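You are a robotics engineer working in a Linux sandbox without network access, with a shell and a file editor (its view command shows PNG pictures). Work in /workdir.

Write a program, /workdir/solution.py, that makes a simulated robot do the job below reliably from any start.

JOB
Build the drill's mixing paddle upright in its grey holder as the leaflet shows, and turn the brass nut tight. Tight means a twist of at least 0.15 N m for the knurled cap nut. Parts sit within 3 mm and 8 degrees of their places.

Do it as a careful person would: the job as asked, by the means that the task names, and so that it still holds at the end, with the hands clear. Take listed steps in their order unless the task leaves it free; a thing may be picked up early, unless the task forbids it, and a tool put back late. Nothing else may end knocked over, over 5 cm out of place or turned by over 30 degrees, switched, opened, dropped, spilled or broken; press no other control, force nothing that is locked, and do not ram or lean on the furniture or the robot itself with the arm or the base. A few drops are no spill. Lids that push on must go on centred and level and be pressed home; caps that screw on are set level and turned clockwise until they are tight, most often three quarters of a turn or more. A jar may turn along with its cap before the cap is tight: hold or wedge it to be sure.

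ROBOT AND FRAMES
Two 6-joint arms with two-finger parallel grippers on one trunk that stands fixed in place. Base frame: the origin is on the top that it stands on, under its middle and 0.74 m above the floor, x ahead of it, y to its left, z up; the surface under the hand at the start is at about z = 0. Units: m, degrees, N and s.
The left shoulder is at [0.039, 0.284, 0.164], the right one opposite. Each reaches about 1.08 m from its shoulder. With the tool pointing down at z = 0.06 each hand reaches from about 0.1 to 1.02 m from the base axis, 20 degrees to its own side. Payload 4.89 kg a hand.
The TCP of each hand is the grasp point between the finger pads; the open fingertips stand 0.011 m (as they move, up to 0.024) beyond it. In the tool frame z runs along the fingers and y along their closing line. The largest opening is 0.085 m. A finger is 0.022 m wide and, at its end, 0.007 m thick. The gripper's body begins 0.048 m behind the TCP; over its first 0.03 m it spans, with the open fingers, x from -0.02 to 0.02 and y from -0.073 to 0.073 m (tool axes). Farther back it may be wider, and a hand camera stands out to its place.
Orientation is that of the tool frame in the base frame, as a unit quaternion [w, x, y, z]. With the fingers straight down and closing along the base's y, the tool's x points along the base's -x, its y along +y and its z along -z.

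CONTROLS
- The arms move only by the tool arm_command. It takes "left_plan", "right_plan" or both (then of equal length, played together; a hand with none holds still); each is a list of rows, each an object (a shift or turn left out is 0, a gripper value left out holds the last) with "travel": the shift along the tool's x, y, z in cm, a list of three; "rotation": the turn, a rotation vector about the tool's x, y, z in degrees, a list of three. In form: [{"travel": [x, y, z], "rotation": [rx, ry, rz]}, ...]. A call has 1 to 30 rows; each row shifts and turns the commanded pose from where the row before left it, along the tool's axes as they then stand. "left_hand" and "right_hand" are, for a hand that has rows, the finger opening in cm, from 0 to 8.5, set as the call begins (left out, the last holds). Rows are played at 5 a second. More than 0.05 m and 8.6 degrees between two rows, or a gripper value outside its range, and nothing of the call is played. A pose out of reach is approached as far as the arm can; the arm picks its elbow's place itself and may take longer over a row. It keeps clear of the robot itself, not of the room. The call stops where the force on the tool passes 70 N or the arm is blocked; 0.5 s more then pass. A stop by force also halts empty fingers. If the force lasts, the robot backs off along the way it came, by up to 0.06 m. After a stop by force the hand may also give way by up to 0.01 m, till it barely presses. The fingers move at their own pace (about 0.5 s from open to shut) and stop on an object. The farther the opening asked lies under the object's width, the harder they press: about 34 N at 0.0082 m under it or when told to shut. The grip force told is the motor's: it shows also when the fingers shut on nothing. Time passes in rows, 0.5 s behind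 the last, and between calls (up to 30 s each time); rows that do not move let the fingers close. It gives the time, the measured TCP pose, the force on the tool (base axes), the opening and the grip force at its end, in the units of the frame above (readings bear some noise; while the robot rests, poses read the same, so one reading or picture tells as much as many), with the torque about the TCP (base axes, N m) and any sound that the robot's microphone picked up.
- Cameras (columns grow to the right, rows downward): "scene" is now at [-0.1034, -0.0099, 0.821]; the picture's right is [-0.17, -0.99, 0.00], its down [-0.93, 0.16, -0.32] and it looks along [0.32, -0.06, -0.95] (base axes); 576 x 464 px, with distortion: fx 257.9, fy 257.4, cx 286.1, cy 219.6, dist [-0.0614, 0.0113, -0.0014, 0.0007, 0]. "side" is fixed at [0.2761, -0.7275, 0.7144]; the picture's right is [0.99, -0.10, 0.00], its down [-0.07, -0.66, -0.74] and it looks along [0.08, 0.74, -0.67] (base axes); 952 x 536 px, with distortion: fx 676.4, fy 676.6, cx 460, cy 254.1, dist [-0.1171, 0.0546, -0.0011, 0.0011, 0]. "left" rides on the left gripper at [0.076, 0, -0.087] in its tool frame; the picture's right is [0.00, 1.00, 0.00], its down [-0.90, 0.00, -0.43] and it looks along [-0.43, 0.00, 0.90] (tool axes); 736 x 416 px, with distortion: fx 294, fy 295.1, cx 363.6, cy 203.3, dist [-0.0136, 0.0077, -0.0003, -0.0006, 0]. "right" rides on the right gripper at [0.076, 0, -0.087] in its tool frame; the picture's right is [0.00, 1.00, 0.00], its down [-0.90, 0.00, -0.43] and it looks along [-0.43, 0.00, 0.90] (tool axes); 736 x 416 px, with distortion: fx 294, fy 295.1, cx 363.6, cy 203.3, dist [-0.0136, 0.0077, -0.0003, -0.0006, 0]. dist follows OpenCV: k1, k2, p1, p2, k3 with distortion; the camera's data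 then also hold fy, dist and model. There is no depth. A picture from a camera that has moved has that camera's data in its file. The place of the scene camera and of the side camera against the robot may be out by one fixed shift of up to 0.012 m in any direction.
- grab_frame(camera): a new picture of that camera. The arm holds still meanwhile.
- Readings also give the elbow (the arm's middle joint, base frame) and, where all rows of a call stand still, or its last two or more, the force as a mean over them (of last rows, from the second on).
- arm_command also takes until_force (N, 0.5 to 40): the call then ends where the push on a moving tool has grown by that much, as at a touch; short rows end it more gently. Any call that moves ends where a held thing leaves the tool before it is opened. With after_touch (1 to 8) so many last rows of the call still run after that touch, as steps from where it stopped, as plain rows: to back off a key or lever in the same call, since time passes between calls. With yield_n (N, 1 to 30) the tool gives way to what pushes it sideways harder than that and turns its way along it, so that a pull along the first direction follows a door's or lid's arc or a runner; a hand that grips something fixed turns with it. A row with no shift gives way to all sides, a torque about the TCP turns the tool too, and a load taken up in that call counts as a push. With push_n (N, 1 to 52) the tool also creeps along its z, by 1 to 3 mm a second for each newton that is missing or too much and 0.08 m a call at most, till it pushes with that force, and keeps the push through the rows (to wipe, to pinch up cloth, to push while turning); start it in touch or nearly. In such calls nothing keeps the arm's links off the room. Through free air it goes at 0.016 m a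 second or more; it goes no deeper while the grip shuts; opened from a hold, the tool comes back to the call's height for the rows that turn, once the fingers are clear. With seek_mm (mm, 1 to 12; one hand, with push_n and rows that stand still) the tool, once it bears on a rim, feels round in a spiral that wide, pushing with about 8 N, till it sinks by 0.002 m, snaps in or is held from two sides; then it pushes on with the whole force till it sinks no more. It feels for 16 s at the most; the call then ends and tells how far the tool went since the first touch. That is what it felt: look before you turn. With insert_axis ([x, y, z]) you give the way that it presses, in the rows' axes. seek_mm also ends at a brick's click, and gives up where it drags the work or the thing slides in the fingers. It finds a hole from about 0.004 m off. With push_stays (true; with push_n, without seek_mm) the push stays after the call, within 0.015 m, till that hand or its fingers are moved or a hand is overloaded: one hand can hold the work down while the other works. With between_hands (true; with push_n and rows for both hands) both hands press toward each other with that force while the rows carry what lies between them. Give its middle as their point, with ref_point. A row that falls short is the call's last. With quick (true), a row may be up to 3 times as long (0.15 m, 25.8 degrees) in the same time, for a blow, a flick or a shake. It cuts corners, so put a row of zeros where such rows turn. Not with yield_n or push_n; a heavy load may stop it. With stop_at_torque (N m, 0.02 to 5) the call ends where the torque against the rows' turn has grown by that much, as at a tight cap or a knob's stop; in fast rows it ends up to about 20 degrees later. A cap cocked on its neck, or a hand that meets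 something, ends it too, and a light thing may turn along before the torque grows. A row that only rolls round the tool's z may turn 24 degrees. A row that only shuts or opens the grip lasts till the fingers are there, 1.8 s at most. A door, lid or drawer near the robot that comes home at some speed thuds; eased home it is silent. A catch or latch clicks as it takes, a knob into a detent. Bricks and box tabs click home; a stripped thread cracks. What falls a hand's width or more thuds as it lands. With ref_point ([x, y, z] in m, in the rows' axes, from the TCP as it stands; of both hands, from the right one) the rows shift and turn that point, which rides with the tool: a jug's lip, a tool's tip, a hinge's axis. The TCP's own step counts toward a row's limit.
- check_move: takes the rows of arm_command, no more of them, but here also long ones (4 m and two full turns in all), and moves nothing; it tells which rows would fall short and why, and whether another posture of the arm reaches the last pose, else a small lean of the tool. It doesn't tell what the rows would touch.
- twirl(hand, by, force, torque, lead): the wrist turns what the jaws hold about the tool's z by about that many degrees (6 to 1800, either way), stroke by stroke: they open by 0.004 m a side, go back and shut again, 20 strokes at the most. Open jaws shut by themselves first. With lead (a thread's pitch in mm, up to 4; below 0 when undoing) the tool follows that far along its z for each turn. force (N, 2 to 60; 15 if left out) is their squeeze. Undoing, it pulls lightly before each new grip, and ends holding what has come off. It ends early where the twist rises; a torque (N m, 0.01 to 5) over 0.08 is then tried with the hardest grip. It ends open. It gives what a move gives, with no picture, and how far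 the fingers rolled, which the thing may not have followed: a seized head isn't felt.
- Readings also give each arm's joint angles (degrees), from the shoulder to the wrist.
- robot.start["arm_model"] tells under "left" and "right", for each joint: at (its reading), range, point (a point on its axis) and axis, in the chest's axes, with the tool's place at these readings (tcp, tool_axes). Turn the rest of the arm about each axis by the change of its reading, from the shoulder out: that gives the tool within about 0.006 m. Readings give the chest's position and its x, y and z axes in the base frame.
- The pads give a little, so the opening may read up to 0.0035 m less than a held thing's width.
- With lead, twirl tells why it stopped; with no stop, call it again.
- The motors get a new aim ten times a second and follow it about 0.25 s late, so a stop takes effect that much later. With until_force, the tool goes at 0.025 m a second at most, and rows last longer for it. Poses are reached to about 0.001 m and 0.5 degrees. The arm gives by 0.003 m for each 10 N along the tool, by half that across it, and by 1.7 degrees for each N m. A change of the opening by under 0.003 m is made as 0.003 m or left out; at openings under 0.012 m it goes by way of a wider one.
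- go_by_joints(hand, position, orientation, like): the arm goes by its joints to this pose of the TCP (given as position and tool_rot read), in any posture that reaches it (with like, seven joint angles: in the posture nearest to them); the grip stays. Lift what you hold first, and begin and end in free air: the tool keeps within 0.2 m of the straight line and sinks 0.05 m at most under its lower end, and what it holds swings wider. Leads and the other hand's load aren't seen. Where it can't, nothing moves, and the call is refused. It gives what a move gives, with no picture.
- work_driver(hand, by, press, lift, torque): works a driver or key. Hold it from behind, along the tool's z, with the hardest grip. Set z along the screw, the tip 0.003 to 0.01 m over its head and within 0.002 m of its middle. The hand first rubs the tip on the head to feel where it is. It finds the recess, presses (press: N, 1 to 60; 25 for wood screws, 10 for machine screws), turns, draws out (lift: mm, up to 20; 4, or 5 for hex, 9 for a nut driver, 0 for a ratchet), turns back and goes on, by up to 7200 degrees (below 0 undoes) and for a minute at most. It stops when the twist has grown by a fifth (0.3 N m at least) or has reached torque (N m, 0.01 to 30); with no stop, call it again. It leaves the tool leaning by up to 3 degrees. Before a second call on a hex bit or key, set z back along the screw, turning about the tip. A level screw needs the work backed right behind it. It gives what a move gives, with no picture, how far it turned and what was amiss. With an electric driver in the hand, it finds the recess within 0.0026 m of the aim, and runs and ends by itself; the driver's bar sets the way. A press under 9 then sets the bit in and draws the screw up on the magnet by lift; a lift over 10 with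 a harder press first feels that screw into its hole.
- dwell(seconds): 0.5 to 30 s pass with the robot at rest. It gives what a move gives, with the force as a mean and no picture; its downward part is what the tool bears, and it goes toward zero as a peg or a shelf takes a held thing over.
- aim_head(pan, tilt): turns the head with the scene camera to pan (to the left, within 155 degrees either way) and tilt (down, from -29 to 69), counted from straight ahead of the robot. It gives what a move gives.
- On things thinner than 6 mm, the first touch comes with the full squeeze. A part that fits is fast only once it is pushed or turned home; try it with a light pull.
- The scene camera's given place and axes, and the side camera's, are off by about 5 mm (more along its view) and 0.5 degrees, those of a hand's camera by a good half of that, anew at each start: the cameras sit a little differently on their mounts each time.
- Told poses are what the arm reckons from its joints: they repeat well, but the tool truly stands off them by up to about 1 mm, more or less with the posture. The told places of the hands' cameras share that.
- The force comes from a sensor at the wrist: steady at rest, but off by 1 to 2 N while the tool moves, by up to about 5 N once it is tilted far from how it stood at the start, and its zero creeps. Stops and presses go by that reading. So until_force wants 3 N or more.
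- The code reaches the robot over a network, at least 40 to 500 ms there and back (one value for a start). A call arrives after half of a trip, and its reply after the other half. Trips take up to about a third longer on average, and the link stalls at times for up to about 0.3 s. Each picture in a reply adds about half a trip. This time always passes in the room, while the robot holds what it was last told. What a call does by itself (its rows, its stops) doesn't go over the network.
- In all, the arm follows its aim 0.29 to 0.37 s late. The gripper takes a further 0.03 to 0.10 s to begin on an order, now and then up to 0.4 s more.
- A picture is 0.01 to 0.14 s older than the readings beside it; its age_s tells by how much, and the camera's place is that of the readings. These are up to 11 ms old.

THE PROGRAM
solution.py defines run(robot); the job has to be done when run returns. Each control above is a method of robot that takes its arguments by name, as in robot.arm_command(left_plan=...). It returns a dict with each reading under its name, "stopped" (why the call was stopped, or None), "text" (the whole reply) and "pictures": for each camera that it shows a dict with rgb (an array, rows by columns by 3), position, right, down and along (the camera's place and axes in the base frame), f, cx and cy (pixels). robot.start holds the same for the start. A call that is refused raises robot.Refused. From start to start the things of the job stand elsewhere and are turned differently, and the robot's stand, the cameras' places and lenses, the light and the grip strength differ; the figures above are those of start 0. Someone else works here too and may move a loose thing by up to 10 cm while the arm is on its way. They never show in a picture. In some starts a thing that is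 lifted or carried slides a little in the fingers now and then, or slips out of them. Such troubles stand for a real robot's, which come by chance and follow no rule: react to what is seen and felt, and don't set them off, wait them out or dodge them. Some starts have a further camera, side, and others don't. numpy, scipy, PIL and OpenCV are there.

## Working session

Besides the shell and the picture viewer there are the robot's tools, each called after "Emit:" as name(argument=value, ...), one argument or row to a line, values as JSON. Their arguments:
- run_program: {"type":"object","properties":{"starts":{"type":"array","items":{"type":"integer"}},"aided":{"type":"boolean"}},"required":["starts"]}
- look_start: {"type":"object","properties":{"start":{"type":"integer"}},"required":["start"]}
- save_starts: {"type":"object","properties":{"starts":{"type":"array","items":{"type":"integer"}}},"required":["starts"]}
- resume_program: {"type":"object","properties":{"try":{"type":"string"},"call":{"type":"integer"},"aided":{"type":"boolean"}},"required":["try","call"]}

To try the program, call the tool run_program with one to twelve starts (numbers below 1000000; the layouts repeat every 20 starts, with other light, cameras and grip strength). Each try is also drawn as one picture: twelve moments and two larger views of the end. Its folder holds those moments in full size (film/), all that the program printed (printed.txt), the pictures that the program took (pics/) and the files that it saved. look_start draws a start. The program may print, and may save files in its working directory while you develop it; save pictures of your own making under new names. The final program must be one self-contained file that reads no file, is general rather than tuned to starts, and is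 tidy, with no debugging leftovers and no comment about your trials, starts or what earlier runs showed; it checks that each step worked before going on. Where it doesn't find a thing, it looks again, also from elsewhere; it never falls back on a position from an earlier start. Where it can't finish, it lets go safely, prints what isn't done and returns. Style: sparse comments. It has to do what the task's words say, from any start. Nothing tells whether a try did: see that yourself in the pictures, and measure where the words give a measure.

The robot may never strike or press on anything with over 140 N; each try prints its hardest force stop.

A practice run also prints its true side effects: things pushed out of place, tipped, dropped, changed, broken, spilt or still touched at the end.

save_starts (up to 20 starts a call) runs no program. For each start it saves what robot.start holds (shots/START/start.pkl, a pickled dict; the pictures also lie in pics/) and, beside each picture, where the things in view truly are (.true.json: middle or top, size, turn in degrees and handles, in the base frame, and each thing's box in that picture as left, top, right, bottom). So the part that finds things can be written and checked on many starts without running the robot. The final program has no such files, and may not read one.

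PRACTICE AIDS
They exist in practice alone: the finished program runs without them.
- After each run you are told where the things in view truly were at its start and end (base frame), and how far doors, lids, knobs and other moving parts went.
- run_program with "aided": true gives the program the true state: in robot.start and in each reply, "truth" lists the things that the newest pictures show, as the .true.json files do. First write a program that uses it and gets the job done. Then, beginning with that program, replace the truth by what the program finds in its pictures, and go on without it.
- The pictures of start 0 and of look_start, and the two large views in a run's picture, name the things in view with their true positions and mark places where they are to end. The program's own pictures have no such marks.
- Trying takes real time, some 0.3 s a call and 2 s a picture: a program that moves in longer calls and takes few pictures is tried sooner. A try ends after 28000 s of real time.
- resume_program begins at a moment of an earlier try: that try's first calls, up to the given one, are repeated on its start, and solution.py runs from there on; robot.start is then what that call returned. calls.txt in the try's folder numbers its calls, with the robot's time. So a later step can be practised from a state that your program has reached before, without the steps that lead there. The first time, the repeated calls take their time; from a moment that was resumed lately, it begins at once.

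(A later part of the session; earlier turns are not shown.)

```bash
cd /workdir && cat src/e_job.py
```

```text
# ---------------------------------------------------------------- planning

SURVEY = [(0.2, -0.08, 0.34, -80), (0.17, -0.17, 0.3, 0), (0.17, 0.17, 0.33, 0), (0.2, 0.17, 0.28, 90),
          (0.24, 0.1, 0.33, 180), (0.24, -0.12, 0.28, 180)]
SECOND_SURVEY = [(0.3, -0.25, 0.3, 150), (0.3, -0.25, 0.3, 30), (0.32, 0, 0.3, 0), (0.3, 0.22, 0.3, 0),
                 (0.28, 0.26, 0.3, 100), (0.3, 0.05, 0.3, 170)]
CROSSING = shift(0.26, 0, TRAVEL_Z) @ spin(MID_HEADING) @ DOWN
OPEN, SPARE = 0.085, 0.016


def cheapest(options, surcharge):
    """Yields (cost, option) pairs' options by total cost; surcharges are worked out late, and None rules one out."""
    heap = [(cost, k, False, option) for k, (cost, option) in enumerate(options)]
    heapq.heapify(heap)
    while heap:
        cost, k, complete, option = heapq.heappop(heap)
        if complete:
            yield option
        elif (extra := surcharge(option)) is not None:
            heapq.heappush(heap, (cost + extra, k, True, option))


def crowding(tools, hand, solids):
    """A cost for passing close to things with the hand or the arm; None where they would touch."""
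    gap = 0.012
    for tool in tools:
        links = right_arm_links(tool)
        if links is None:
            return None
        gap = min(gap, solids.distance(apply(tool, hand)).min(), (solids.distance(links[0]) - links[1]).min())
        if gap < 1.5 * MM:
            return None
    return 0.25 * ((0.012 - gap) / MM) ** 2


def heading_cost(tool, now):
    heading = yaw_of(tool @ DOWN)
    return 0.04 * abs(wrap(heading - MID_HEADING)) + 0.02 * abs(wrap(heading - yaw_of(now @ DOWN)))


def raised(tool):
    return at_height(tool, max(tool[2, 3], TRAVEL_Z))


def grips(part, frame):
    """Tool poses in the part's frame, with costs: the fingers close across the hub and may lean about that line."""
    ends = [np.eye(4)] + [shift(z=part.height) @ DOWN] * (part in (LONG_SPACER, SHORT_SPACER))
    headings = range(30, 360, 60) if part is SHAFT else range(0, 360, 10)
    depths = [(0, part.bite, 8 * MM), (14, 0.7 * part.bite, 8 * MM), (10, part.bite + 6 * MM, 0)]
    for end, heading, lean, (cost, bite, reach) in product(ends, headings, range(-48, 49, 8), depths):
        level = part.height - bite + reach * np.cos(np.radians(lean)) + 11 * MM * abs(np.sin(np.radians(lean)))
        grip = spin(heading) @ shift(z=level) @ pitch(lean) @ DOWN @ shift(z=reach - FINGERTIP)
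        slant = tilt_of(frame @ end @ grip @ DOWN)
        if slant < 52 and (reach or lean):
            yield cost + 0.5 * abs(lean) + 0.3 * slant, (end, grip)


def approach(part, tool):
    """From afar, near and just clear to the grip; the last leg is plumb, to clear pegs and sockets."""
    clear = shift(z=0.045 if part is SHAFT else 0.018) @ tool
    near = clear @ shift(z=-0.04)
    return [raised(near), near, clear, tool]


# ---------------------------------------------------------------- the job

class Job:
    def __init__(self, robot):
        self.robot, self.arm = robot, Arm(robot, 'right')
        self.mount, self.scene = np.eye(4), None
        self.held, self.in_hand = None, None
        self.tight = False

    def run(self):
        self.park_left_arm()
        self.survey()
        for part in PARTS:
            self.build_in(part)
        self.tighten()
        self.square_up()

    # looking

    def look(self):
        picture = self.robot.grab_frame(camera='right')['pictures']['right']
        return View(picture, self.arm.tool, self.arm.read('opening'), self.mount)

    def route(self, *goals):
        """A way over everything to the goals, if the arm can follow one."""
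        for detour in ([], [CROSSING]):
            way = [raised(self.arm.aim), *detour, raised(goals[0]), *goals]
            if self.arm.reaches(*way):
                return way
        return None

    def travel(self, goal):
        if not (way := self.route(goal)):
            raise Failure('the arm finds no way')
        self.arm.go(*way)

    def tour(self, stops):
        for x, y, z, heading in stops:
            if way := self.route(shift(x, y, z) @ spin(heading) @ DOWN):
                self.arm.go(*way, opening=OPEN)
                yield self.look()

    def look_at(self, point, distance, headings):
        """A view of a point from the side that the first reachable heading gives."""
        hand, solids = hand_points(OPEN), Solids(self.scene.bodies())
        for heading in headings:
            tool = shift(*point[:2], 0.275) @ spin(heading) @ DOWN @ shift(x=distance)
            if crowding([tool], hand, solids) == 0 and (way := self.route(tool)):
                self.arm.go(*way)
                return self.look()
        raise Failure('no place to look from')

    def look_at_stack(self, turn=0):
        heading = yaw_of(self.arm.aim @ DOWN) + turn
        return self.look_at(self.scene.holder[:3, 3], 0.05, heading + np.array([0, 40, -40, 90, -90, 140, -140, 180]))

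    def park_left_arm(self):
        left = Arm(self.robot, 'left')
        arc = [shift(*LEFT_BASE[:2]) @ spin(-swing) @ shift(0.36, -0.134, CEILING) @ DOWN
               for swing in np.linspace(left.read('joint angles')[0], -140, 16)]
        left.go(at_height(left.aim, CEILING), *arc, arc[-1] @ shift(x=-0.26))

    def survey(self):
        self.arm.go(at_height(self.arm.aim, CEILING))
        views = list(self.tour(SURVEY))
        try:
            self.scene = Scene(views, self.mount)
        except Failure:
            views += self.tour(SECOND_SURVEY)
            self.scene = Scene(views, self.mount)
        self.read_label(views)

    def read_label(self, views):
        for turn in (90, -90):
            if self.scene.read_label(views):
                return
            views = [self.look_at(self.scene.holder[:3, 3], 0.1, yaw_of(self.scene.holder) + turn + np.array([0, 25, -25, 180]))]
        self.scene.read_label(views)

    def find_holder(self):
        views = list(self.tour(SURVEY))
        if self.scene.track_holder(views):
            return
        fit = self.scene.search_holder(views)
        if fit.support < 0.35:
            raise Failure('the holder was not found again')
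        turn = 180 * (abs(yaw_of(inv(self.scene.holder) @ fit.frame)) > 90)
        self.scene.move_holder(fit.frame @ spin(turn))

    def find(self, part):
        self.scene.where.pop(part, None)
        for stops in (SURVEY, SECOND_SURVEY):
            views = list(self.tour(stops))
            if self.scene.search(part, views) or self.scene.search(part, views, fallen=True):
                return
        raise Failure(f'the {part.name} was not found')

    def steady(self, part, views, tolerance):
        """Adds a look to the views of the part and updates its place; tells whether it has stayed put."""
        before = self.scene.where[part]
        views[:] = *views[-2:], self.look()
        if self.scene.track(part, views):
            return not differ(before, self.scene.where[part], tolerance, 10)
        del views[:-1], self.scene.where[part]
        self.scene.search(part, views)
        return False

    # picking up and putting down

    def free_grips(self, part, frame, bodies):
        """The grips that keep clear of the bodies, the handiest first."""
        hand, others = hand_points(part.hub + SPARE), Solids(bodies)
        fingers = np.vstack([points[points[:, 2] > -0.015] for points in (hand, hand_points(part.hub))])
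        close = Solids(self.scene.floor() + part.shape.solids.placed(frame)[1:])

        def surcharge(option):
            way = approach(part, frame @ option[0] @ option[1])
            if min(close.distance(apply(way[-1], points)).min() for points in (fingers, hand)) < 1 * MM:
                return None
            return crowding([*way[:0:-1], *between(way[1], way[0], 0.07, 90)], hand, others)

        return cheapest([(cost + heading_cost(frame @ end @ grip, self.arm.aim), (end, grip))
                         for cost, (end, grip) in grips(part, frame)], surcharge)

    def plan_pick(self, part):
        frame = self.scene.where[part]
        for end, grip in islice(self.free_grips(part, frame, self.scene.bodies(part)), 25):
            if way := self.route(*approach(part, frame @ end @ grip)):
                self.scene.where[part] = frame @ end
                return grip, way[:-3]
        raise Failure(f'the {part.name} cannot be reached')

    def reach_for(self, part):
        """Brings the open fingers round the part, looking twice on the way; gives the grip."""
        views = []
        for _ in range(8):
            if part not in self.scene.where:
                views = []
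                self.find(part)
            grip, way = self.plan_pick(part)
            self.arm.go(*way, opening=part.hub + SPARE)
            if not self.steady(part, views, 12 * MM):
                continue
            self.arm.go(*approach(part, self.scene.where[part] @ grip)[:2])
            if not self.steady(part, views, 3 * MM):
                continue
            _, near, clear, tool = approach(part, self.scene.where[part] @ grip)
            if self.arm.move(clear, tool, step=0.005, until_force=6):
                return grip
            self.arm.go(clear, near, step=0.02)
        raise Failure(f'the fingers did not get round the {part.name}')

    def pick(self, part):
        grip = self.reach_for(part)
        frame = self.scene.where[part]
        way = approach(part, frame @ grip)
        self.arm.fingers(0)
        if not self.arm.holds(part):
            self.arm.fingers(part.hub + SPARE)
            self.arm.go(*way[-2::-1], step=0.02)
            raise Failure(f'the fingers missed the {part.name}')
        self.held, self.in_hand = part, inv(self.arm.tool) @ centred(self.arm.tool, frame)
        del self.scene.where[part]
        self.arm.go(way[2], step=0.008)
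        self.arm.go(way[1], way[0])

    def plan_delivery(self, part, target, spins, lift, but=()):
        """The target turned about its axis so that the hand can bring the held part there from lift above."""
        hand, solids = hand_points(part.hub + SPARE), Solids(self.scene.bodies(*but))

        def tools(frame):
            return [shift(z=z) @ frame @ inv(self.in_hand) for z in (lift, lift / 2, 0.008)]

        options = [(heading_cost(tools(target @ spin(turn))[0], self.arm.aim), target @ spin(turn)) for turn in spins]
        for frame in islice(cheapest(options, lambda frame: crowding(tools(frame), hand, solids)), 12):
            if self.route(*tools(frame)):
                return frame
        raise Failure(f'no way to deliver the {part.name}')

    def let_go(self):
        self.arm.fingers(self.held.hub + SPARE - 2 * MM)
        self.held = None
        self.arm.go(shift(z=0.02) @ self.arm.aim, step=0.01)
        self.arm.go(raised(self.arm.aim))

    def put_down(self):
        """Stands the held part on a free spot, or the shaft back in its stand."""
        part, scene = self.held, self.scene
        if part is SHAFT:
            target, spins = scene.board @ STAND, range(0, 360, 60)
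        else:
            spots = filled((100, 300), (-300, 300), (20, 20), 10)
            room = np.minimum(Solids(scene.bodies()).distance(spots), abs(scene.off_board(spots)) + 0.02)
            spot = spots[room.argmax()]
            target, spins = shift(*spot[:2], BOARD_TOP * (scene.off_board(spot) < 0)), range(0, 360, 15)
        frame = self.plan_delivery(part, target, spins, 0.05)
        above = shift(z=0.05) @ frame @ inv(self.in_hand)
        self.travel(above)
        self.arm.move(shift(z=-0.055) @ above, step=0.004, until_force=4)
        scene.where[part] = frame
        self.let_go()

    def free_hand(self):
        if self.held and self.arm.laden:
            self.arm.go(raised(self.arm.aim), step=0.015)
            self.put_down()
        self.held = None
        self.arm.go(raised(self.arm.aim), step=0.02)

    # building

    def build_in(self, part):
        for tries_left in range(4, -1, -1):
            try:
                self.pick(part)
                return self.thread(part)
            except Failure as failure:
                if not tries_left:
                    raise
                print(f'{part.name}: {failure}; trying again')
                self.free_hand()
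                if self.seated(part, self.scene.holder):
                    return

    def check_grip(self, part, view):
        fit = fit_held(part, self.arm.tool @ self.in_hand, view)
        if not self.arm.laden or fit.support < 0.28:
            raise Failure('it is not in the fingers as it was taken')
        self.in_hand = inv(self.arm.tool) @ fit.frame

    def aim_at_stack(self, part, above):
        """Checks the grip and the holder's place from beside it, where the held part does not hide it."""
        scene, arm = self.scene, self.arm
        load = np.vstack([hand_points(part.hub), apply(self.in_hand, part.shape.points)])
        ahead = spin(yaw_of(above @ DOWN))
        asides = [shift(*apply(ahead, np.array([0.07, side, 0]))) @ above for side in (-0.07, 0.07)]
        for aside in sorted(asides, key=lambda aside: norm(aside[:2, 3] - arm.aim[:2, 3])):
            if crowding([aside], load, Solids(scene.bodies())) == 0 and (way := self.route(aside)):
                arm.go(*way)
                view = self.look()
                self.check_grip(part, view)
                if not scene.track_holder([view], part.shape.solids.placed(arm.tool @ self.in_hand)):
                    self.put_down()
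                    self.find_holder()
                    raise Failure('the holder was not where it had been')
                return

    def thread(self, part):
        scene, arm = self.scene, self.arm
        hover = (HOLDER_TOP if part is SHAFT else SHAFT_TOP) + 0.025
        frame = self.plan_delivery(part, scene.holder @ shift(z=self.lowest(part)),
                                   range(0, 360, part.period or 15), hover - self.lowest(part), but=[SHAFT])
        turn = yaw_of(inv(scene.holder) @ frame)

        def tool_for(z, twist=0):
            return scene.holder @ spin(turn + twist) @ shift(z=z) @ inv(self.in_hand)

        self.aim_at_stack(part, raised(tool_for(hover)))
        self.travel(tool_for(hover))
        for twist in (0, 0, 6, -6, 12, -12, 22, -22) if part.period else (0, 0, 0):
            self.check_grip(part, self.look())
            arm.settle(tool_for(hover - 0.01, twist))
            if self.lower(part):
                self.let_go()
                if not self.seated(part, scene.holder @ spin(turn)):
                    raise Failure('it is not on its seat')
                return
            arm.go(shift(z=hover - self.foot()) @ arm.aim, step=0.01)
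        raise Failure('it does not go on')

    def foot(self):
        return (self.arm.tool @ self.in_hand)[2, 3]

    def lowest(self, part):
        """How far down the hand can take the part before the stud meets the palm; it slides the rest."""
        if part is SHAFT:
            return part.seat
        grip_point = apply(inv(self.in_hand), UP * (FINGERTIP - 8 * MM))[2]
        return max(part.seat, SHAFT_TOP - PALM - 12 * MM - grip_point)

    def lower(self, part):
        """Lowers the held part by touch, feeling round where it catches; tells whether it is well engaged."""
        arm, lowest = self.arm, self.lowest(part)
        engaged = {SHAFT: HOLDER_TOP - 0.015, NUT: SHAFT_TOP - 0.001}.get(part, SHAFT_TOP - 0.022)
        for seeks_left in (2, 1, 0):
            arm.move(shift(z=lowest - 0.003 * (lowest == part.seat) - self.foot()) @ arm.aim, step=0.004, until_force=4)
            if not arm.laden:
                raise Failure('it left the fingers')
            if part is NUT or self.foot() < lowest + 0.005 or not seeks_left:
                return self.foot() < engaged
            arm.move(arm.aim, arm.aim, push_n=10, seek_mm=4, insert_axis=(-arm.aim[2, :3]).tolist())

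    def seated(self, part, frame):
        """Looks at the part's seat; the nut may still be loose on its stud."""
        height = part.seat + 5 * MM * (part is NUT)
        for turn in (0, 90):
            views = [self.look_at_stack(turn)]
            for twist in range(0, part.period or 1, 60):
                found = self.scene.fit_built(part, frame @ spin(twist) @ shift(z=height), views)
                if found is not None and abs(found[2, 3] - height) < 3 * MM:
                    self.scene.where[part] = upright(frame @ spin(yaw_of(inv(frame) @ found)), height)
                    self.scene.built.append(part)
                    self.scene.track_holder(views)
                    return True
        return False

    def grip_nut(self):
        """Brings the open fingers plumb round the nut on its stud."""
        grip = shift(z=NUT.height - NUT.bite + 3 * MM) @ DOWN @ shift(z=-FINGERTIP)
        for heading in (MID_HEADING, MID_HEADING - 50, MID_HEADING + 50):
            tool = shift(*self.scene.where[NUT][:3, 3]) @ spin(heading) @ grip
            if way := self.route(shift(z=0.03) @ tool, tool):
                self.arm.go(*way[:-1], opening=NUT.hub + SPARE)
                self.arm.settle(shift(z=0.02) @ tool)
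                if self.arm.move(tool, step=0.004, until_force=5):
                    return
        raise Failure('the fingers did not get round the nut')

    def tighten(self):
        self.grip_nut()
        for _ in range(8):
            if 'rose to the torque' in self.arm.twirl(by=720, force=15, torque=0.25, lead=0.8):
                break
        else:
            raise Failure('the nut did not get tight')
        self.arm.go(raised(self.arm.aim), step=0.02)
        self.scene.where[NUT] = at_height(self.scene.where[NUT], NUT.seat)
        self.tight = True

    def inspect(self):
        """Checks the top parts' heights; gives the blades' turn against the holder."""
        views, twists = [self.look_at_stack(), self.look_at_stack(80)], []
        self.scene.track_holder(views)
        for part in (NUT, PROPELLER, TURBINE):
            found = self.scene.fit_built(part, self.scene.where[part], views)
            if found is None or abs(found[2, 3] - part.seat) > 3 * MM:
                raise Failure(f'the {part.name} is not seen on its seat')
            twists.append(wrap(yaw_of(inv(self.scene.holder) @ found), 60))
        return np.mean(twists[1:])

    def square_up(self):
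        """Tightening turns the paddle to the end of its play in the socket; this eases it back to the middle."""
        for _ in range(3):
            twist = self.inspect()
            if abs(twist) < 3.5:
                return
            self.grip_nut()
            self.arm.fingers(NUT.hub - 4 * MM)
            self.arm.move(self.arm.aim @ spin(twist), turn=1, stop_at_torque=0.06)
            self.arm.fingers(NUT.hub + SPARE)
            self.arm.go(raised(self.arm.aim), step=0.02)


def run(robot):
    job = Job(robot)
    try:
        job.run()
        print('The paddle is built and its nut is tight.')
    except Failure as failure:
        left = [part.name for part in PARTS if not job.scene or part not in job.scene.built]
        print(f'Stopped: {failure}. Not done:', ', '.join(left + ['tightening the nut'] * (not job.tight)))
        try:
            job.free_hand()
        except Failure:
            pass
```

```bash
cd /workdir && cat src/t_dev.py src/t_drop.py ed.py ev.py dev.py t25.py; ls runs | tail -30
```

```text
# ---- dev harness
import pickle, builtins, time, traceback
np.set_printoptions(suppress=True, precision=1, linewidth=220)
LOG = open('log.txt', 'w'); TRUTH = {}; LOOKS = []; JOB = []
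TRUE = {'shaft': 'paddle shaft', 'splash guard': 'splash guard', 'long spacer': 'long spacer', 'turbine': 'six-blade turbine', 'short spacer': 'short spacer', 'propeller': 'three-blade propeller', 'cap nut': 'knurled cap nut'}
def log(*a): builtins.print(*a, file=LOG, flush=True)
def print(*a): log('PRINT', *a); builtins.print(*a)
def fr(f): return '%s tilt %.1f yaw %.1f' % (f[:3, 3] * 1000, tilt_of(f), yaw_of(f))
def tr(part):
    t = TRUTH.get(TRUE[part.name])
    return 'true c %s yaw %s tilt %s' % (np.array(t['centre']) * 1000, t['yaw'], t['tilt']) if t else ''
def pf(part, f): return 'c %s yaw %.1f tilt %.1f' % (apply(f, UP * part.height / 2) * 1000, yaw_of(f), tilt_of(f))
class Spy:
    def __init__(s, robot): s.r = robot; s.start = robot.start; s.Refused = robot.Refused; s.n = 0
    def __getattr__(s, name):
        def call(**kw):
            s.n += 1; r = getattr(s.r, name)(**kw)
            for t in r.get('truth') or []: TRUTH[t['name']] = t
            extra = [l for l in r['text'].split('\n') if not l.startswith(('t:', 'left', 'right', 'chest', 'head', 'truth'))]
            if name == 'check_move':
                if 'every row is in reach' not in r['text']: log('   #%d check' % s.n, r['text'][:260].replace('\n', ' '))
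            elif name == 'grab_frame':
                a = JOB[0].arm; LOOKS.append(dict(tag=traceback.extract_stack()[-3].name, truth=r.get('truth'), tool=a.tool, opening=a.read('opening'), mount=JOB[0].mount.copy(), call=s.n)); pickle.dump(LOOKS, open('log.pkl', 'wb'))
                log('   #%d look %d' % (s.n, len(LOOKS) - 1))
            else:
                w, x, y, z = r['right_tool_rot']; f = pose(r['right_position'], Rotation.from_quat([x, y, z, w]).as_rotvec(degrees=True))
                log('   #%d t%.0f' % (s.n, r['t']), name if name != 'arm_command' else '', {k: v for k, v in kw.items() if 'plan' not in k and k != 'insert_axis'} or '', fr(f @ DOWN), 'F', r['right_wrist_force'], 'M', r['right_moment'], 'op', r['right_opening'], ' '.join(extra)[:200])
            return r
        return call
def spy(cls, name, after):
    old = getattr(cls, name)
    def new(s, *a, **k):
        try: out = old(s, *a, **k)
        except Failure as e: log(name, 'FAILED', e); raise
        log(name, after(s, out, *a, **k)); return out
    setattr(cls, name, new)
spy(Scene, 'track', lambda s, o, p, v: '%s %s %s | %s' % (p.name, o, pf(p, s.where[p]), tr(p)))
spy(Scene, 'search', lambda s, o, p, v, fallen=False: '%s %s %s %s | %s' % (p.name, 'fallen' * fallen, o, pf(p, s.where[p]) if p in s.where else '', tr(p)))
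spy(Scene, 'track_holder', lambda s, o, *a: '%s %s | %s' % (o, fr(s.holder), TRUTH.get('paddle holder', {}).get('centre')))
spy(Scene, 'fit_built', lambda s, o, p, f, v: '%s %s | %s' % (p.name, o is not None and pf(p, o), tr(p)))
spy(Job, 'check_grip', lambda s, o, p, v: '%s | %s' % (pf(p, s.arm.tool @ s.in_hand), tr(p)))
spy(Job, 'plan_pick', lambda s, o, p: '== %s lean %.0f z %.1f' % (p.name, tilt_of(o[0] @ DOWN), o[0][2, 3] * 1000))
spy(Job, 'inspect', lambda s, o: '%.1f | %s' % (o, [(k, t['yaw']) for k, t in TRUTH.items() if k in ('paddle holder', 'paddle shaft', 'six-blade turbine', 'three-blade propeller', 'knurled cap nut')]))
_fit_held = fit_held
def fit_held(part, frame, view):
    f = _fit_held(part, frame, view); d = inv(frame) @ f.frame
    log('  held support %.2f %s shift %s turn %s' % (f.support, 'slid' if f.slack[0] > 0.002 else 'steady', ((apply(f.frame, UP * part.height) - apply(frame, UP * part.height)) @ view.tool[:3, :3]) * 1000, turn_of(d))); return f
_init = Job.__init__
def init(s, robot): _init(s, robot); JOB.append(s)
Job.__init__ = init
_run = run
def run(robot):
    try: _run(Spy(robot))
    except Exception: print(traceback.format_exc())

# ---- forced drops (dev only)
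RNG = []; DROPPED = set(); DROP_PARTS = PARTS; DROP_P = 1.0
_go = Arm.go
def go(s, *goals, **k):
    job = JOB[0]
    if not RNG: RNG.append(np.random.default_rng(int(abs(s.robot.start['pictures']['right']['rgb'].astype(int).sum()))))
    rng = RNG[0]
    if s is job.arm and job.held in DROP_PARTS and job.held not in DROPPED and traceback.extract_stack()[-2].name in ('thread', 'pick', 'travel', 'aim_at_stack') and rng.random() < 0.3:
        frames = [s.aim]
        for g in goals: frames += between(frames[-1], g, 0.045, 8)
        part = job.held; DROPPED.add(part); n = rng.integers(1, len(frames))
        _go(s, *frames[1:n + 1]); at = s.tool @ job.in_hand
        s.move(*(frames[n + 1:n + 4] or [s.aim]), s.aim, opening=part.hub + 0.006); s.move(s.aim, s.aim, s.aim, s.aim); s.fingers(0)
        log('DROP', part.name, 'from', pf(part, at), 'holder', job.scene.holder[:2, 3] * 1000)
        raise Failure('forced drop')
    return _go(s, *goals, **k)
Arm.go = go
def sub(p,*pairs):
    p='src/'+p; s=open(p).read()
    for a,b in pairs:
        assert s.count(a)==1,(p,s.count(a),a); s=s.replace(a,b)
    open(p,'w').write(s)
def block(p,a,b,new):
    p='src/'+p; s=open(p).read(); i=s.index(a); j=s.index(b,i) if b else len(s); open(p,'w').write(s[:i]+new+s[j:])
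import sys,glob,re
for d in sorted(glob.glob('runs/%s_start*'%sys.argv[1]),key=lambda d:int(d.split('start')[1])):
    L=open(d+'/log.txt').read().split('\n'); out=[]; part=None; t0=None; op=None; last=''
    for l in L:
        if l.startswith('plan_pick =='): part=l.split('== ')[1].split(' lean')[0]
        m=re.match(r'   #(\d+) t(\d+) .*?\[(.*?)\] tilt.* op ([\d.]+)',l)
        if m:
            t=int(m[2]); o=float(m[4])
            if "'right_hand': 0}" in l: t0=t; op=o; p0=m[3]
            elif 'right_hand' in l or 'twirl' in l: t0=None
            elif t0 is not None and (abs(o-op)>0.0015 or 'left the tool' in l): out.append('GRIP %s #%s +%ds op %.1f->%.1f from [%s] at [%s] %s'%(part,m[1],t-t0,op*1e3,o*1e3,p0,m[3],'thud'*('thud' in l))); op=o
            if 'seek_mm' in l: out.append('seek %s #%s'%(part,m[1]))
        m=re.match(r'  held support (\S+) (\w+) shift \[(.*?)\] turn \[(.*?)\]',l)
        if m:
            s=[abs(float(x)) for x in m[3].split()]; r=[abs(float(x)) for x in m[4].split()]
            if max(s)>3 or max(r)>5 or float(m[1])<0.4: out.append('slid %s %s [%s] [%s]'%(part,m[1],m[3],m[4]))
        if l.startswith('PRINT') and 'is tight' not in l: out.append(l[6:120])
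        if re.match(r'track [a-z ]+ False',l): out.append(l[:6]+part+' lost')
    print(d.split('_')[1]+':','\n    '.join(out))
import data, time
src=''.join(open('src/'+f).read() for f in ('a_geom.py','b_arm.py','c_fit.py'))
import os
if os.path.exists('src/d_find.py'): src+=open('src/d_find.py').read()
exec(src)
from vt import tile
np.set_printoptions(suppress=True,precision=2,linewidth=200)
TRUE = {'shaft': 'paddle shaft', 'splash guard': 'splash guard', 'long spacer': 'long spacer', 'turbine': 'six-blade turbine', 'short spacer': 'short spacer', 'propeller': 'three-blade propeller', 'cap nut': 'knurled cap nut'}
def true(T,part):
    t=T[TRUE[part.name]]; f=pose((*t['centre'][:2],t['centre'][2]-part.height/2),(0,0,t['yaw']))
    return f@shift(x=-0.0033) if part is PROPELLER else f
def fixtures(L):
    T={}
    for l in L[:6]: T.update(l['T'])
    t=T['paddle holder']; h=pose((*t['centre'][:2],0),(0,0,t['yaw']))
    t=T['paddle leaflet']; lf=pose((*t['centre'][:2],0),(0,0,t['yaw']+90))@shift(x=-0.0965)
    return T,h,shift(0.17,T['paddle shaft']['centre'][1]+0.105),lf
def view(l,mount): return View(data.pic(l['file']),l['tool'],l['opening'],mount)
def draw(v,items,centre=None,half=40,zoom=6,gamma=0.6,dots=True):
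    im=data_rgb(v)
    if centre is None: c=np.array([368,208]); hw,hh=368,208
    else: c=v.project(np.array(centre)); hw=hh=half
    o=c-(hw,hh); M=np.array([[zoom,0,-zoom*o[0]],[0,zoom,-zoom*o[1]]],float)
    out=cv2.warpAffine(im,M,(int(2*hw*zoom),int(2*hh*zoom)),flags=cv2.INTER_CUBIC)
    out=(np.clip(out/255,0,1)**gamma*255).astype(np.uint8)
    for shape,frame in items if dots else ():
        _,px,_=v.outline(shape,frame)
        for p in (px-o)*zoom: cv2.circle(out,(int(round(p[0])),int(round(p[1]))),1,(0,255,0),-1)
    return out
def data_rgb(v): return v.rgb
def layout(k):
    import json,glob
    T={}
    for f in glob.glob(f'shots/{k}/pics/*.true.json'):
        d=json.load(open(f))
        for t in (d if isinstance(d,list) else d['things']): T[t['name']]=t
    T,h,b,lf=fixtures([{'T':T}])
    s=Scene.__new__(Scene); s.holder,s.board,s.leaflet=h,b,lf; s.where={p:true(T,p) for p in PARTS}; s.built=[]
    s.where[SHAFT]=b@STAND
    return s
from dev import *
import sys
from PIL import Image
def tours(L):
    idx=[i for i,l in enumerate(L) if l['tag']=='tour']; out=[]
    for i in idx:
        if out and out[-1][-1]==i-1 and len(out[-1])<6: out[-1].append(i)
        else: out.append([i])
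    return out
def scene_at(d,n):
    L=data.run(d); T=tours(L); m=np.eye(4)
    v0=[view(L[i],m) for i in T[0]]; s=Scene(v0,m); s.read_label(v0)
    return L,s,[view(L[i],m) for i in T[n]],{k:t for i in T[n] for k,t in L[i]['T'].items()}
def test(d,n,part,built=0):
    L,s,V,T=scene_at(d,n)
    for p in PARTS[:built]: s.where[p]=s.holder@shift(z=p.seat); s.built.append(p)
    s.where.pop(part,None); old=Scene.merit; ms=[]
    def merit(self,p,f,v): m=old(self,p,f,v); ms.append('%.2f@%s/%.0f'%(m,(apply(f.frame,UP*p.height/2)*1000).round(),tilt_of(f.frame))); return m
    Scene.merit=merit; t=time.time(); a=s.search(part,V); ms.append('|'); b=s.search(part,V,True); Scene.merit=old
    tr=T.get(TRUE[part.name]); print(d,part.name,a,b,'%.0fs'%(time.time()-t),'true',tr and (tr['centre'],tr['tilt']),'\n   ',' '.join(ms),flush=True)
    if part in s.where:
        c=apply(s.where[part],UP*part.height/2); v=min(V,key=lambda v:norm(v.project(c)-(368,130)))
        return draw(v,[(part.shape,s.where[part])],c,half=120 if part is SHAFT else 60,zoom=2 if part is SHAFT else 4)
if __name__=='__main__':
    cases=[('runs/016_start16',1,SHAFT,0),('runs/015_start8',1,SHAFT,0),('runs/016_start11',1,SHAFT,0),('runs/016_start13',1,TURBINE,3),('runs/016_start14',1,GUARD,1),('runs/016_start15',2,SHORT_SPACER,4)]
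    ims=[test(*c) for c in cases]; tile([i for i in ims if i is not None],3,'v/a.png')
014_start3
014_start4
014_start5
014_start6
015_start10
015_start11
015_start12
015_start5
015_start6
015_start7
015_start8
015_start9
016_start11
016_start13
016_start14
016_start15
016_start16
016_start17
017_start11
017_start13
017_start14
017_start15
017_start16
017_start17
017_start18
017_start19
017_start20
017_start21
017_start22
017_start8
```

View /workdir/start0/pics/000_side.png

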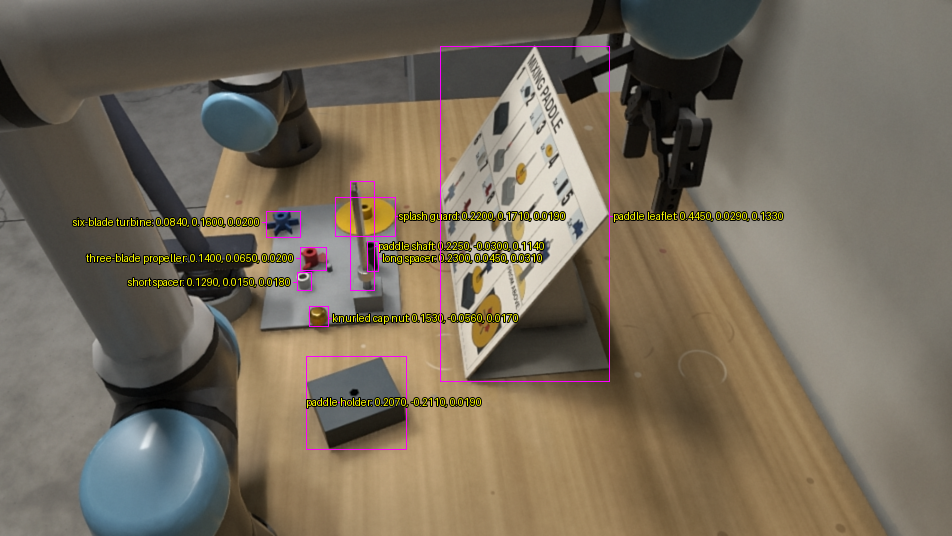

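View /workdir/v/a.png

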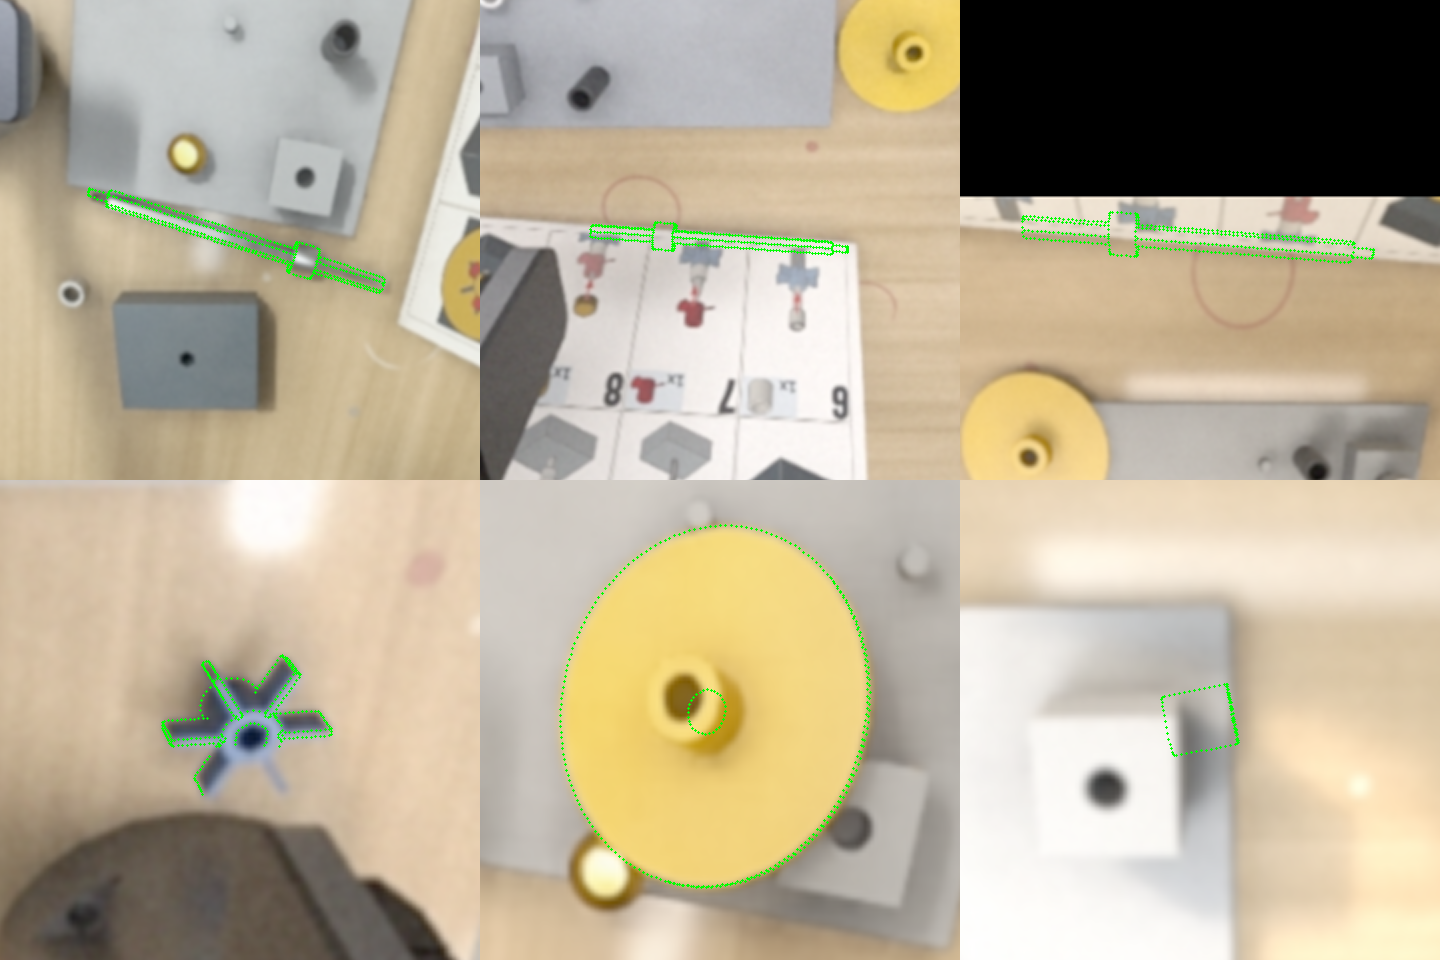

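```bash
cd /workdir && grep -n "plan_pick == cap nut" runs/017_start16/log.txt | head -3; awk '/plan_pick == cap nut/{f=1} f' runs/017_start16/log.txt | head -42 | cut -c1-250; echo; awk '/plan_pick == cap nut/{f=1} f' runs/017_start17/log.txt | sed -n 12,42p | cut -c1-250; cat data.py t23.py t21.py
```

```text
223:plan_pick == cap nut lean 0 z 26.5
plan_pick == cap nut lean 0 z 26.5
   #189 t249  {'right_hand': 4.2} [149.7 -29.8 299.9] tilt 0.3 yaw 34.4 F [0.4, -0.5, -0.7] M [0.07, 0.05, 0.02] op 0.0422 
   #190 look 41
track cap nut True c [149. -31.  17.] yaw -4.7 tilt 0.0 | true c [149. -31.  17.] yaw -69.0 tilt 0
   #191 t251   [149.9 -31.5  93. ] tilt 0.3 yaw 34.9 F [0.0, -0.2, 0.4] M [0.03, -0.03, -0.01] op 0.0422 
   #192 look 42
track cap nut True c [149.2 -31.2  17. ] yaw -4.1 tilt 0.0 | true c [149. -31.  17.] yaw -69.0 tilt 0
   #193 t255  {'until_force': 6} [150.  -31.3  34.2] tilt 0.4 yaw 35.9 F [0.0, -0.1, 0.0] M [0.01, -0.01, 0.01] op 0.0422 
   #194 t256  {'right_hand': 0} [149.9 -31.6  35.2] tilt 0.4 yaw 35.9 F [0.5, -0.2, 1.6] M [-0.05, 0.04, 0.02] op 0.0251 
   #195 t258   [149.7 -31.6  52.6] tilt 0.4 yaw 35.9 F [0.7, 0.0, -1.1] M [0.0, 0.1, -0.01] op 0.0251 
   #196 t260   [149.5 -31.  300.3] tilt 0.2 yaw 35.9 F [0.2, 0.1, -1.5] M [-0.02, 0.04, 0.0] op 0.0251 
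   #199 t261   [160.4 -64.6 300.3] tilt 0.1 yaw 49.3 F [-0.1, 0.4, -1.2] M [-0.07, 0.01, 0.01] op 0.0251 
   #200 look 43
  held support 0.57 slid shift [ 1.7 -0.3 -2. ] turn [ 1.1 -1.3 -0. ]
check_grip c [159.4 -66.2 284.1] yaw 9.3 tilt 1.7 | true c [160. -65. 282.] yaw -56.0 tilt 0
track_holder True [ 167.8 -164.3    0. ] tilt 0.0 yaw 9.8 | [0.167, -0.164, 0.019]
   #202 t264   [ 168.3 -162.4  269. ] tilt 1.7 yaw 49.5 F [0.2, -0.2, -0.9] M [0.03, 0.03, 0.01] op 0.0251 
   #203 look 44
  held support 0.53 slid shift [ 0.3 -0.6  2.3] turn [-0.1  0.2  0. ]
check_grip c [ 167.3 -165.   250.5] yaw 9.6 tilt 0.3 | true c [ 168. -163.  248.] yaw -55.0 tilt 2
   #204 t265   [ 168.6 -161.8  261.4] tilt 1.7 yaw 49.5 F [0.0, 0.1, -0.8] M [-0.02, -0.02, 0.01] op 0.0251 
   #205 t266   [ 168.5 -161.9  260.9] tilt 1.3 yaw 49.5 F [0.3, 0.1, -1.3] M [-0.03, 0.05, 0.03] op 0.0251 
   #206 t268  {'until_force': 4} [ 169.1 -161.4  245. ] tilt 1.2 yaw 49.5 F [0.5, -0.1, 0.5] M [-0.03, 0.02, 0.01] op 0.0251 stopped in row 6 (right hand): the force on the tool changed by as much as was asked; the commanded pose now lies on the row'
   #207 t269   [ 168.6 -161.9  270.3] tilt 1.2 yaw 49.5 F [0.5, 0.0, -3.7] M [-0.01, -0.03, 0.0] op 0.0251 
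   #208 look 45
  held support 0.53 steady shift [-0.1  0.5 -0.1] turn [-0.  0. -0.]
check_grip c [ 167.3 -163.9  251.9] yaw 9.6 tilt 0.2 | true c [ 168. -162.  249.] yaw -55.0 tilt 0
   #209 t270   [ 168.7 -162.5  260.3] tilt 1.3 yaw 50.1 F [0.3, 0.6, -3.3] M [0.17, 0.07, 0.02] op 0.0251 
   #210 t272  {'until_force': 4} [ 168.9 -161.4  244.9] tilt 1.5 yaw 50.1 F [-0.1, 0.3, -2.4] M [0.09, 0.07, 0.02] op 0.0251 stopped in row 6 (right hand): the force on the tool changed by as much as was asked; the commanded pose now lies on the row'
   #211 t273   [ 168.6 -162.2  270.4] tilt 1.4 yaw 50.1 F [-0.1, 0.7, -3.2] M [0.11, 0.01, -0.01] op 0.0251 
   #212 look 46
  held support 0.53 steady shift [ 0.2 -0.1  0.1] turn [ 0.1 -0.1 -0. ]
check_grip c [ 167.2 -164.5  252. ] yaw 10.1 tilt 0.2 | true c [ 168. -163.  249.] yaw -55.0 tilt 0
   #213 t275   [ 169.4 -162.4  260.4] tilt 1.6 yaw 49.5 F [-0.5, 1.1, -3.3] M [0.14, 0.23, 0.01] op 0.0251 
   #214 t276  {'until_force': 4} [ 169.2 -161.4  245. ] tilt 1.6 yaw 49.6 F [-0.4, 0.8, -2.8] M [0.07, 0.09, 0.03] op 0.0251 stopped in row 6 (right hand): the force on the tool changed by as much as was asked; the commanded pose now lies on the row'
   #215 t278   [ 169.4 -162.   270.4] tilt 1.6 yaw 49.6 F [0.3, 0.6, -3.9] M [0.14, 0.21, 0.0] op 0.0251 
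PRINT cap nut: it does not go on; trying again
   #216 t279   [ 169.8 -161.9  299.7] tilt 1.7 yaw 49.5 F [0.3, 0.1, -3.5] M [-0.01, 0.02, 0.0] op 0.0251 
   #219 t282   [ 306.5 -299.8  214. ] tilt 1.4 yaw 24.8 F [0.4, 1.0, 3.2] M [-0.07, 0.09, 0.01] op 0.0248 stops so far: 1, the hardest at 70 N stopped in row 11 (right hand): the force on the tool passed its limit at 70 N (the readings are from after
PRINT Stopped: the right arm was held up: stopped in row 11 (right hand): the force on the tool passed its limit at 70 N (the readings are from after the stop); the commanded pose is now the measured one. Not done: cap nut, tightening the nut
   #220 t284   [ 307.2 -299.   299. ] tilt 1.4 yaw 24.8 F [-0.2, 0.2, -1.9] M [-0.06, -0.03, 0.0] op 0.0248 stops so far: 1, the hardest at 70 N
   #223 t286   [ 305.9 -296.4  213.6] tilt 1.3 yaw 24.7 F [-0.4, 0.5, 5.4] M [0.06, 0.05, 0.01] op 0.0248 stops so far: 2, the hardest at 73 N stopped in row 7 (right hand): the force on the tool passed its limit at 73 N (the readings are from after 

   #186 look 38
track cap nut True c [152.4 -25.4  17. ] yaw -1.3 tilt 0.0 | true c [152. -26.  17.] yaw -63.0 tilt 0
   #187 t244   [152.3 -25.5  92.5] tilt 0.3 yaw 38.9 F [-0.4, 0.1, 0.5] M [-0.01, -0.05, -0.01] op 0.0416 hardest press of base, trunk or arm so far: 73 N stops so far: 1
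   #188 look 39
track cap nut True c [152.5 -25.4  17. ] yaw -1.3 tilt 0.0 | true c [152. -26.  17.] yaw -63.0 tilt 0
   #189 t249  {'until_force': 6} [153.9 -21.9  53.9] tilt 0.6 yaw 38.9 F [-0.4, 0.1, -0.2] M [-0.02, -0.06, -0.02] op 0.042 the right forearm leant on something, up to 73 N hardest press of base, trunk or arm so far: 73 N stops so far: 2 stopped in r
   #190 t250   [152.1 -25.8  92.4] tilt 0.2 yaw 38.9 F [-0.1, 0.0, -0.6] M [0.0, -0.03, -0.03] op 0.042 hardest press of base, trunk or arm so far: 73 N stops so far: 2
plan_pick == cap nut lean 0 z 26.5
   #192 t253  {'right_hand': 4.2} [152.8 -24.8 299.7] tilt 0.1 yaw 48.7 F [0.0, 0.5, -0.4] M [-0.06, 0.0, -0.03] op 0.042 hardest press of base, trunk or arm so far: 73 N stops so far: 2
   #193 look 40
track cap nut True c [152.4 -25.4  17. ] yaw -4.8 tilt 0.0 | true c [152. -26.  17.] yaw -63.0 tilt 0
   #194 t255   [152.2 -25.1  92.6] tilt 0.3 yaw 45.0 F [-0.1, 0.5, 0.0] M [-0.05, -0.01, 0.0] op 0.0416 hardest press of base, trunk or arm so far: 73 N stops so far: 2
   #195 look 41
track cap nut True c [152.4 -25.4  17. ] yaw -5.9 tilt 0.0 | true c [152. -26.  17.] yaw -63.0 tilt 0
   #196 t259  {'until_force': 6} [154.8 -21.2  54.1] tilt 0.4 yaw 44.0 F [-0.4, 0.4, -0.3] M [-0.06, -0.05, -0.03] op 0.042 the right forearm leant on something, up to 72 N hardest press of base, trunk or arm so far: 73 N stops so far: 3 stopped in r
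   #197 t261   [152.3 -25.8  92.8] tilt 0.1 yaw 44.0 F [-0.3, 0.3, -0.1] M [-0.02, -0.05, -0.04] op 0.042 hardest press of base, trunk or arm so far: 73 N stops so far: 3
plan_pick == cap nut lean 0 z 26.5
   #199 t263  {'right_hand': 4.2} [152.5 -25.3 299.6] tilt 0.0 yaw 44.0 F [-0.4, -0.4, -0.4] M [0.06, -0.05, -0.03] op 0.042 hardest press of base, trunk or arm so far: 73 N stops so far: 3
   #200 look 42
track cap nut True c [152.2 -25.5  17. ] yaw -5.9 tilt 0.0 | true c [152. -26.  17.] yaw -63.0 tilt 0
   #201 t266   [152.3 -25.2  92.3] tilt 0.1 yaw 44.0 F [-0.3, 0.3, 0.3] M [-0.02, -0.05, 0.0] op 0.0416 hardest press of base, trunk or arm so far: 73 N stops so far: 3
   #202 look 43
track cap nut True c [152.3 -25.5  17. ] yaw -6.5 tilt 0.0 | true c [152. -26.  17.] yaw -63.0 tilt 0
   #203 t270  {'until_force': 6} [153.6 -21.2  54.7] tilt 0.7 yaw 43.4 F [-0.1, 0.5, -0.5] M [-0.07, -0.03, -0.02] op 0.042 the right forearm leant on something, up to 71 N hardest press of base, trunk or arm so far: 73 N stops so far: 4 stopped in r
   #204 t271   [152.1 -25.9  92.3] tilt 0.2 yaw 43.4 F [-0.4, 0.1, -0.5] M [0.0, -0.06, -0.02] op 0.042 hardest press of base, trunk or arm so far: 73 N stops so far: 4
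plan_pick == cap nut lean 0 z 26.5
   #206 t274  {'right_hand': 4.2} [153.1 -26.2 300.1] tilt 0.2 yaw 43.5 F [0.0, 0.4, -0.8] M [-0.06, 0.0, -0.02] op 0.042 hardest press of base, trunk or arm so far: 73 N stops so far: 4
   #207 look 44
track cap nut True c [152.3 -25.6  17. ] yaw -9.5 tilt 0.0 | true c [152. -26.  17.] yaw -63.0 tilt 0
   #208 t276   [152.5 -25.7  92.6] tilt 0.2 yaw 40.7 F [-0.3, 0.2, 0.2] M [-0.03, -0.05, -0.01] op 0.0416 hardest press of base, trunk or arm so far: 73 N stops so far: 4
   #209 look 45
import glob, pickle, json, numpy as np
from PIL import Image
def run(d):
    L=pickle.load(open(d+'/log.pkl','rb')); F=[f for f in sorted(glob.glob(d+'/pics/*_right.png'),key=lambda f:int(f.split('/')[-1].split('_')[0])) if '/000_' not in f]
    for l,f in zip(L,F): l['file']=f; l['T']={t['name']:t for t in l['truth'] or []}
    return L
def pic(f):
    d=json.load(open(f.replace('.png','.json'))); d['rgb']=np.array(Image.open(f).convert('RGB')); return d
def runs():
    best={}
    for d in sorted(glob.glob('runs/01[012]_start*')): best[int(d.split('start')[1])]=d
    return dict(sorted(best.items()))
def get(L,tag): return [l for l in L if l['tag']==tag]
from dev import *
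exec(open('src/e_job.py').read())
def options(s,part):
    frame, hand = s.where[part], hand_points(part.hub + SPARE)
    fingers = np.vstack([points[points[:, 2] > -0.015] for points in (hand, hand_points(part.hub))])
    others = Solids(s.bodies(part))
    close = Solids(s.floor() + part.shape.solids.placed(frame)[1:])
    def surcharge(option):
        way = approach(part, frame @ option[0] @ option[1])
        if min(close.distance(apply(way[-1], points)).min() for points in (fingers, hand)) < 1 * MM: return None
        return crowding([*way[:0:-1], *between(way[1], way[0], 0.07, 90)], hand, others)
    opts = [(cost + heading_cost(frame @ end @ grip, CROSSING), (end, grip)) for cost, (end, grip) in grips(part, frame)]
    for o in cheapest(opts,surcharge):
        return '%2.0f/%2.0f/%3.0f'%(tilt_of(frame@o[0]@o[1]@DOWN),surcharge(o),[c for c,x in opts if x is o][0]+surcharge(o))
    return '   NONE  '
import sys
k=int(sys.argv[1]); s=layout(k)
for p in PARTS[:-1]: s.where[p]=s.holder@shift(z=p.seat)
print('holder',s.holder[:2,3])
for x in np.arange(0.27,0.0,-0.03):
    row=[]
    for y in np.arange(0.06,-0.29,-0.03):
        f=s.rested(NUT,shift(x,y))
        if Solids(s.bodies(NUT)).distance(np.array([[x,y,0.01]]))[0]<0.02: row.append('  #'); continue
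        s.where[NUT]=f; o=options(s,NUT); row.append('  X' if 'NONE' in o else o[-3:])
    print('%.2f'%x,' '.join(row),flush=True)
from dev import *
exec(open('src/e_job.py').read())
def options(s,part):
    frame, hand = s.where[part], hand_points(part.hub + SPARE)
    fingers = np.vstack([points[points[:, 2] > -0.015] for points in (hand, hand_points(part.hub))])
    others = Solids(s.bodies(part))
    close = Solids(s.floor() + part.shape.solids.placed(frame)[1:])
    def surcharge(option):
        way = approach(part, frame @ option[0] @ option[1])
        if min(close.distance(apply(way[-1], points)).min() for points in (fingers, hand)) < 1 * MM: return None
        return crowding([*way[:0:-1], *between(way[1], way[0], 0.07, 90)], hand, others)
    opts = [(cost + heading_cost(frame @ end @ grip, CROSSING), (end, grip)) for cost, (end, grip) in grips(part, frame)]
    for o in cheapest(opts,surcharge):
        return '%2.0f/%2.0f/%3.0f'%(tilt_of(frame@o[0]@o[1]@DOWN),surcharge(o),[c for c,x in opts if x is o][0]+surcharge(o))
    return '   NONE  '
for k in range(20):
    s=layout(k); t=time.time(); out=[]; first=[]
    for p in PARTS: first.append(options(s,p))
    for p in PARTS:
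        out.append(options(s,p)); s.where[p]=s.holder@shift(z=p.seat)
    print('%2d'%k,' | '.join(out),'%.0fs'%(time.time()-t)); print('  ',' | '.join(f if f!=o else ' '*9 for f,o in zip(first,out)))
```

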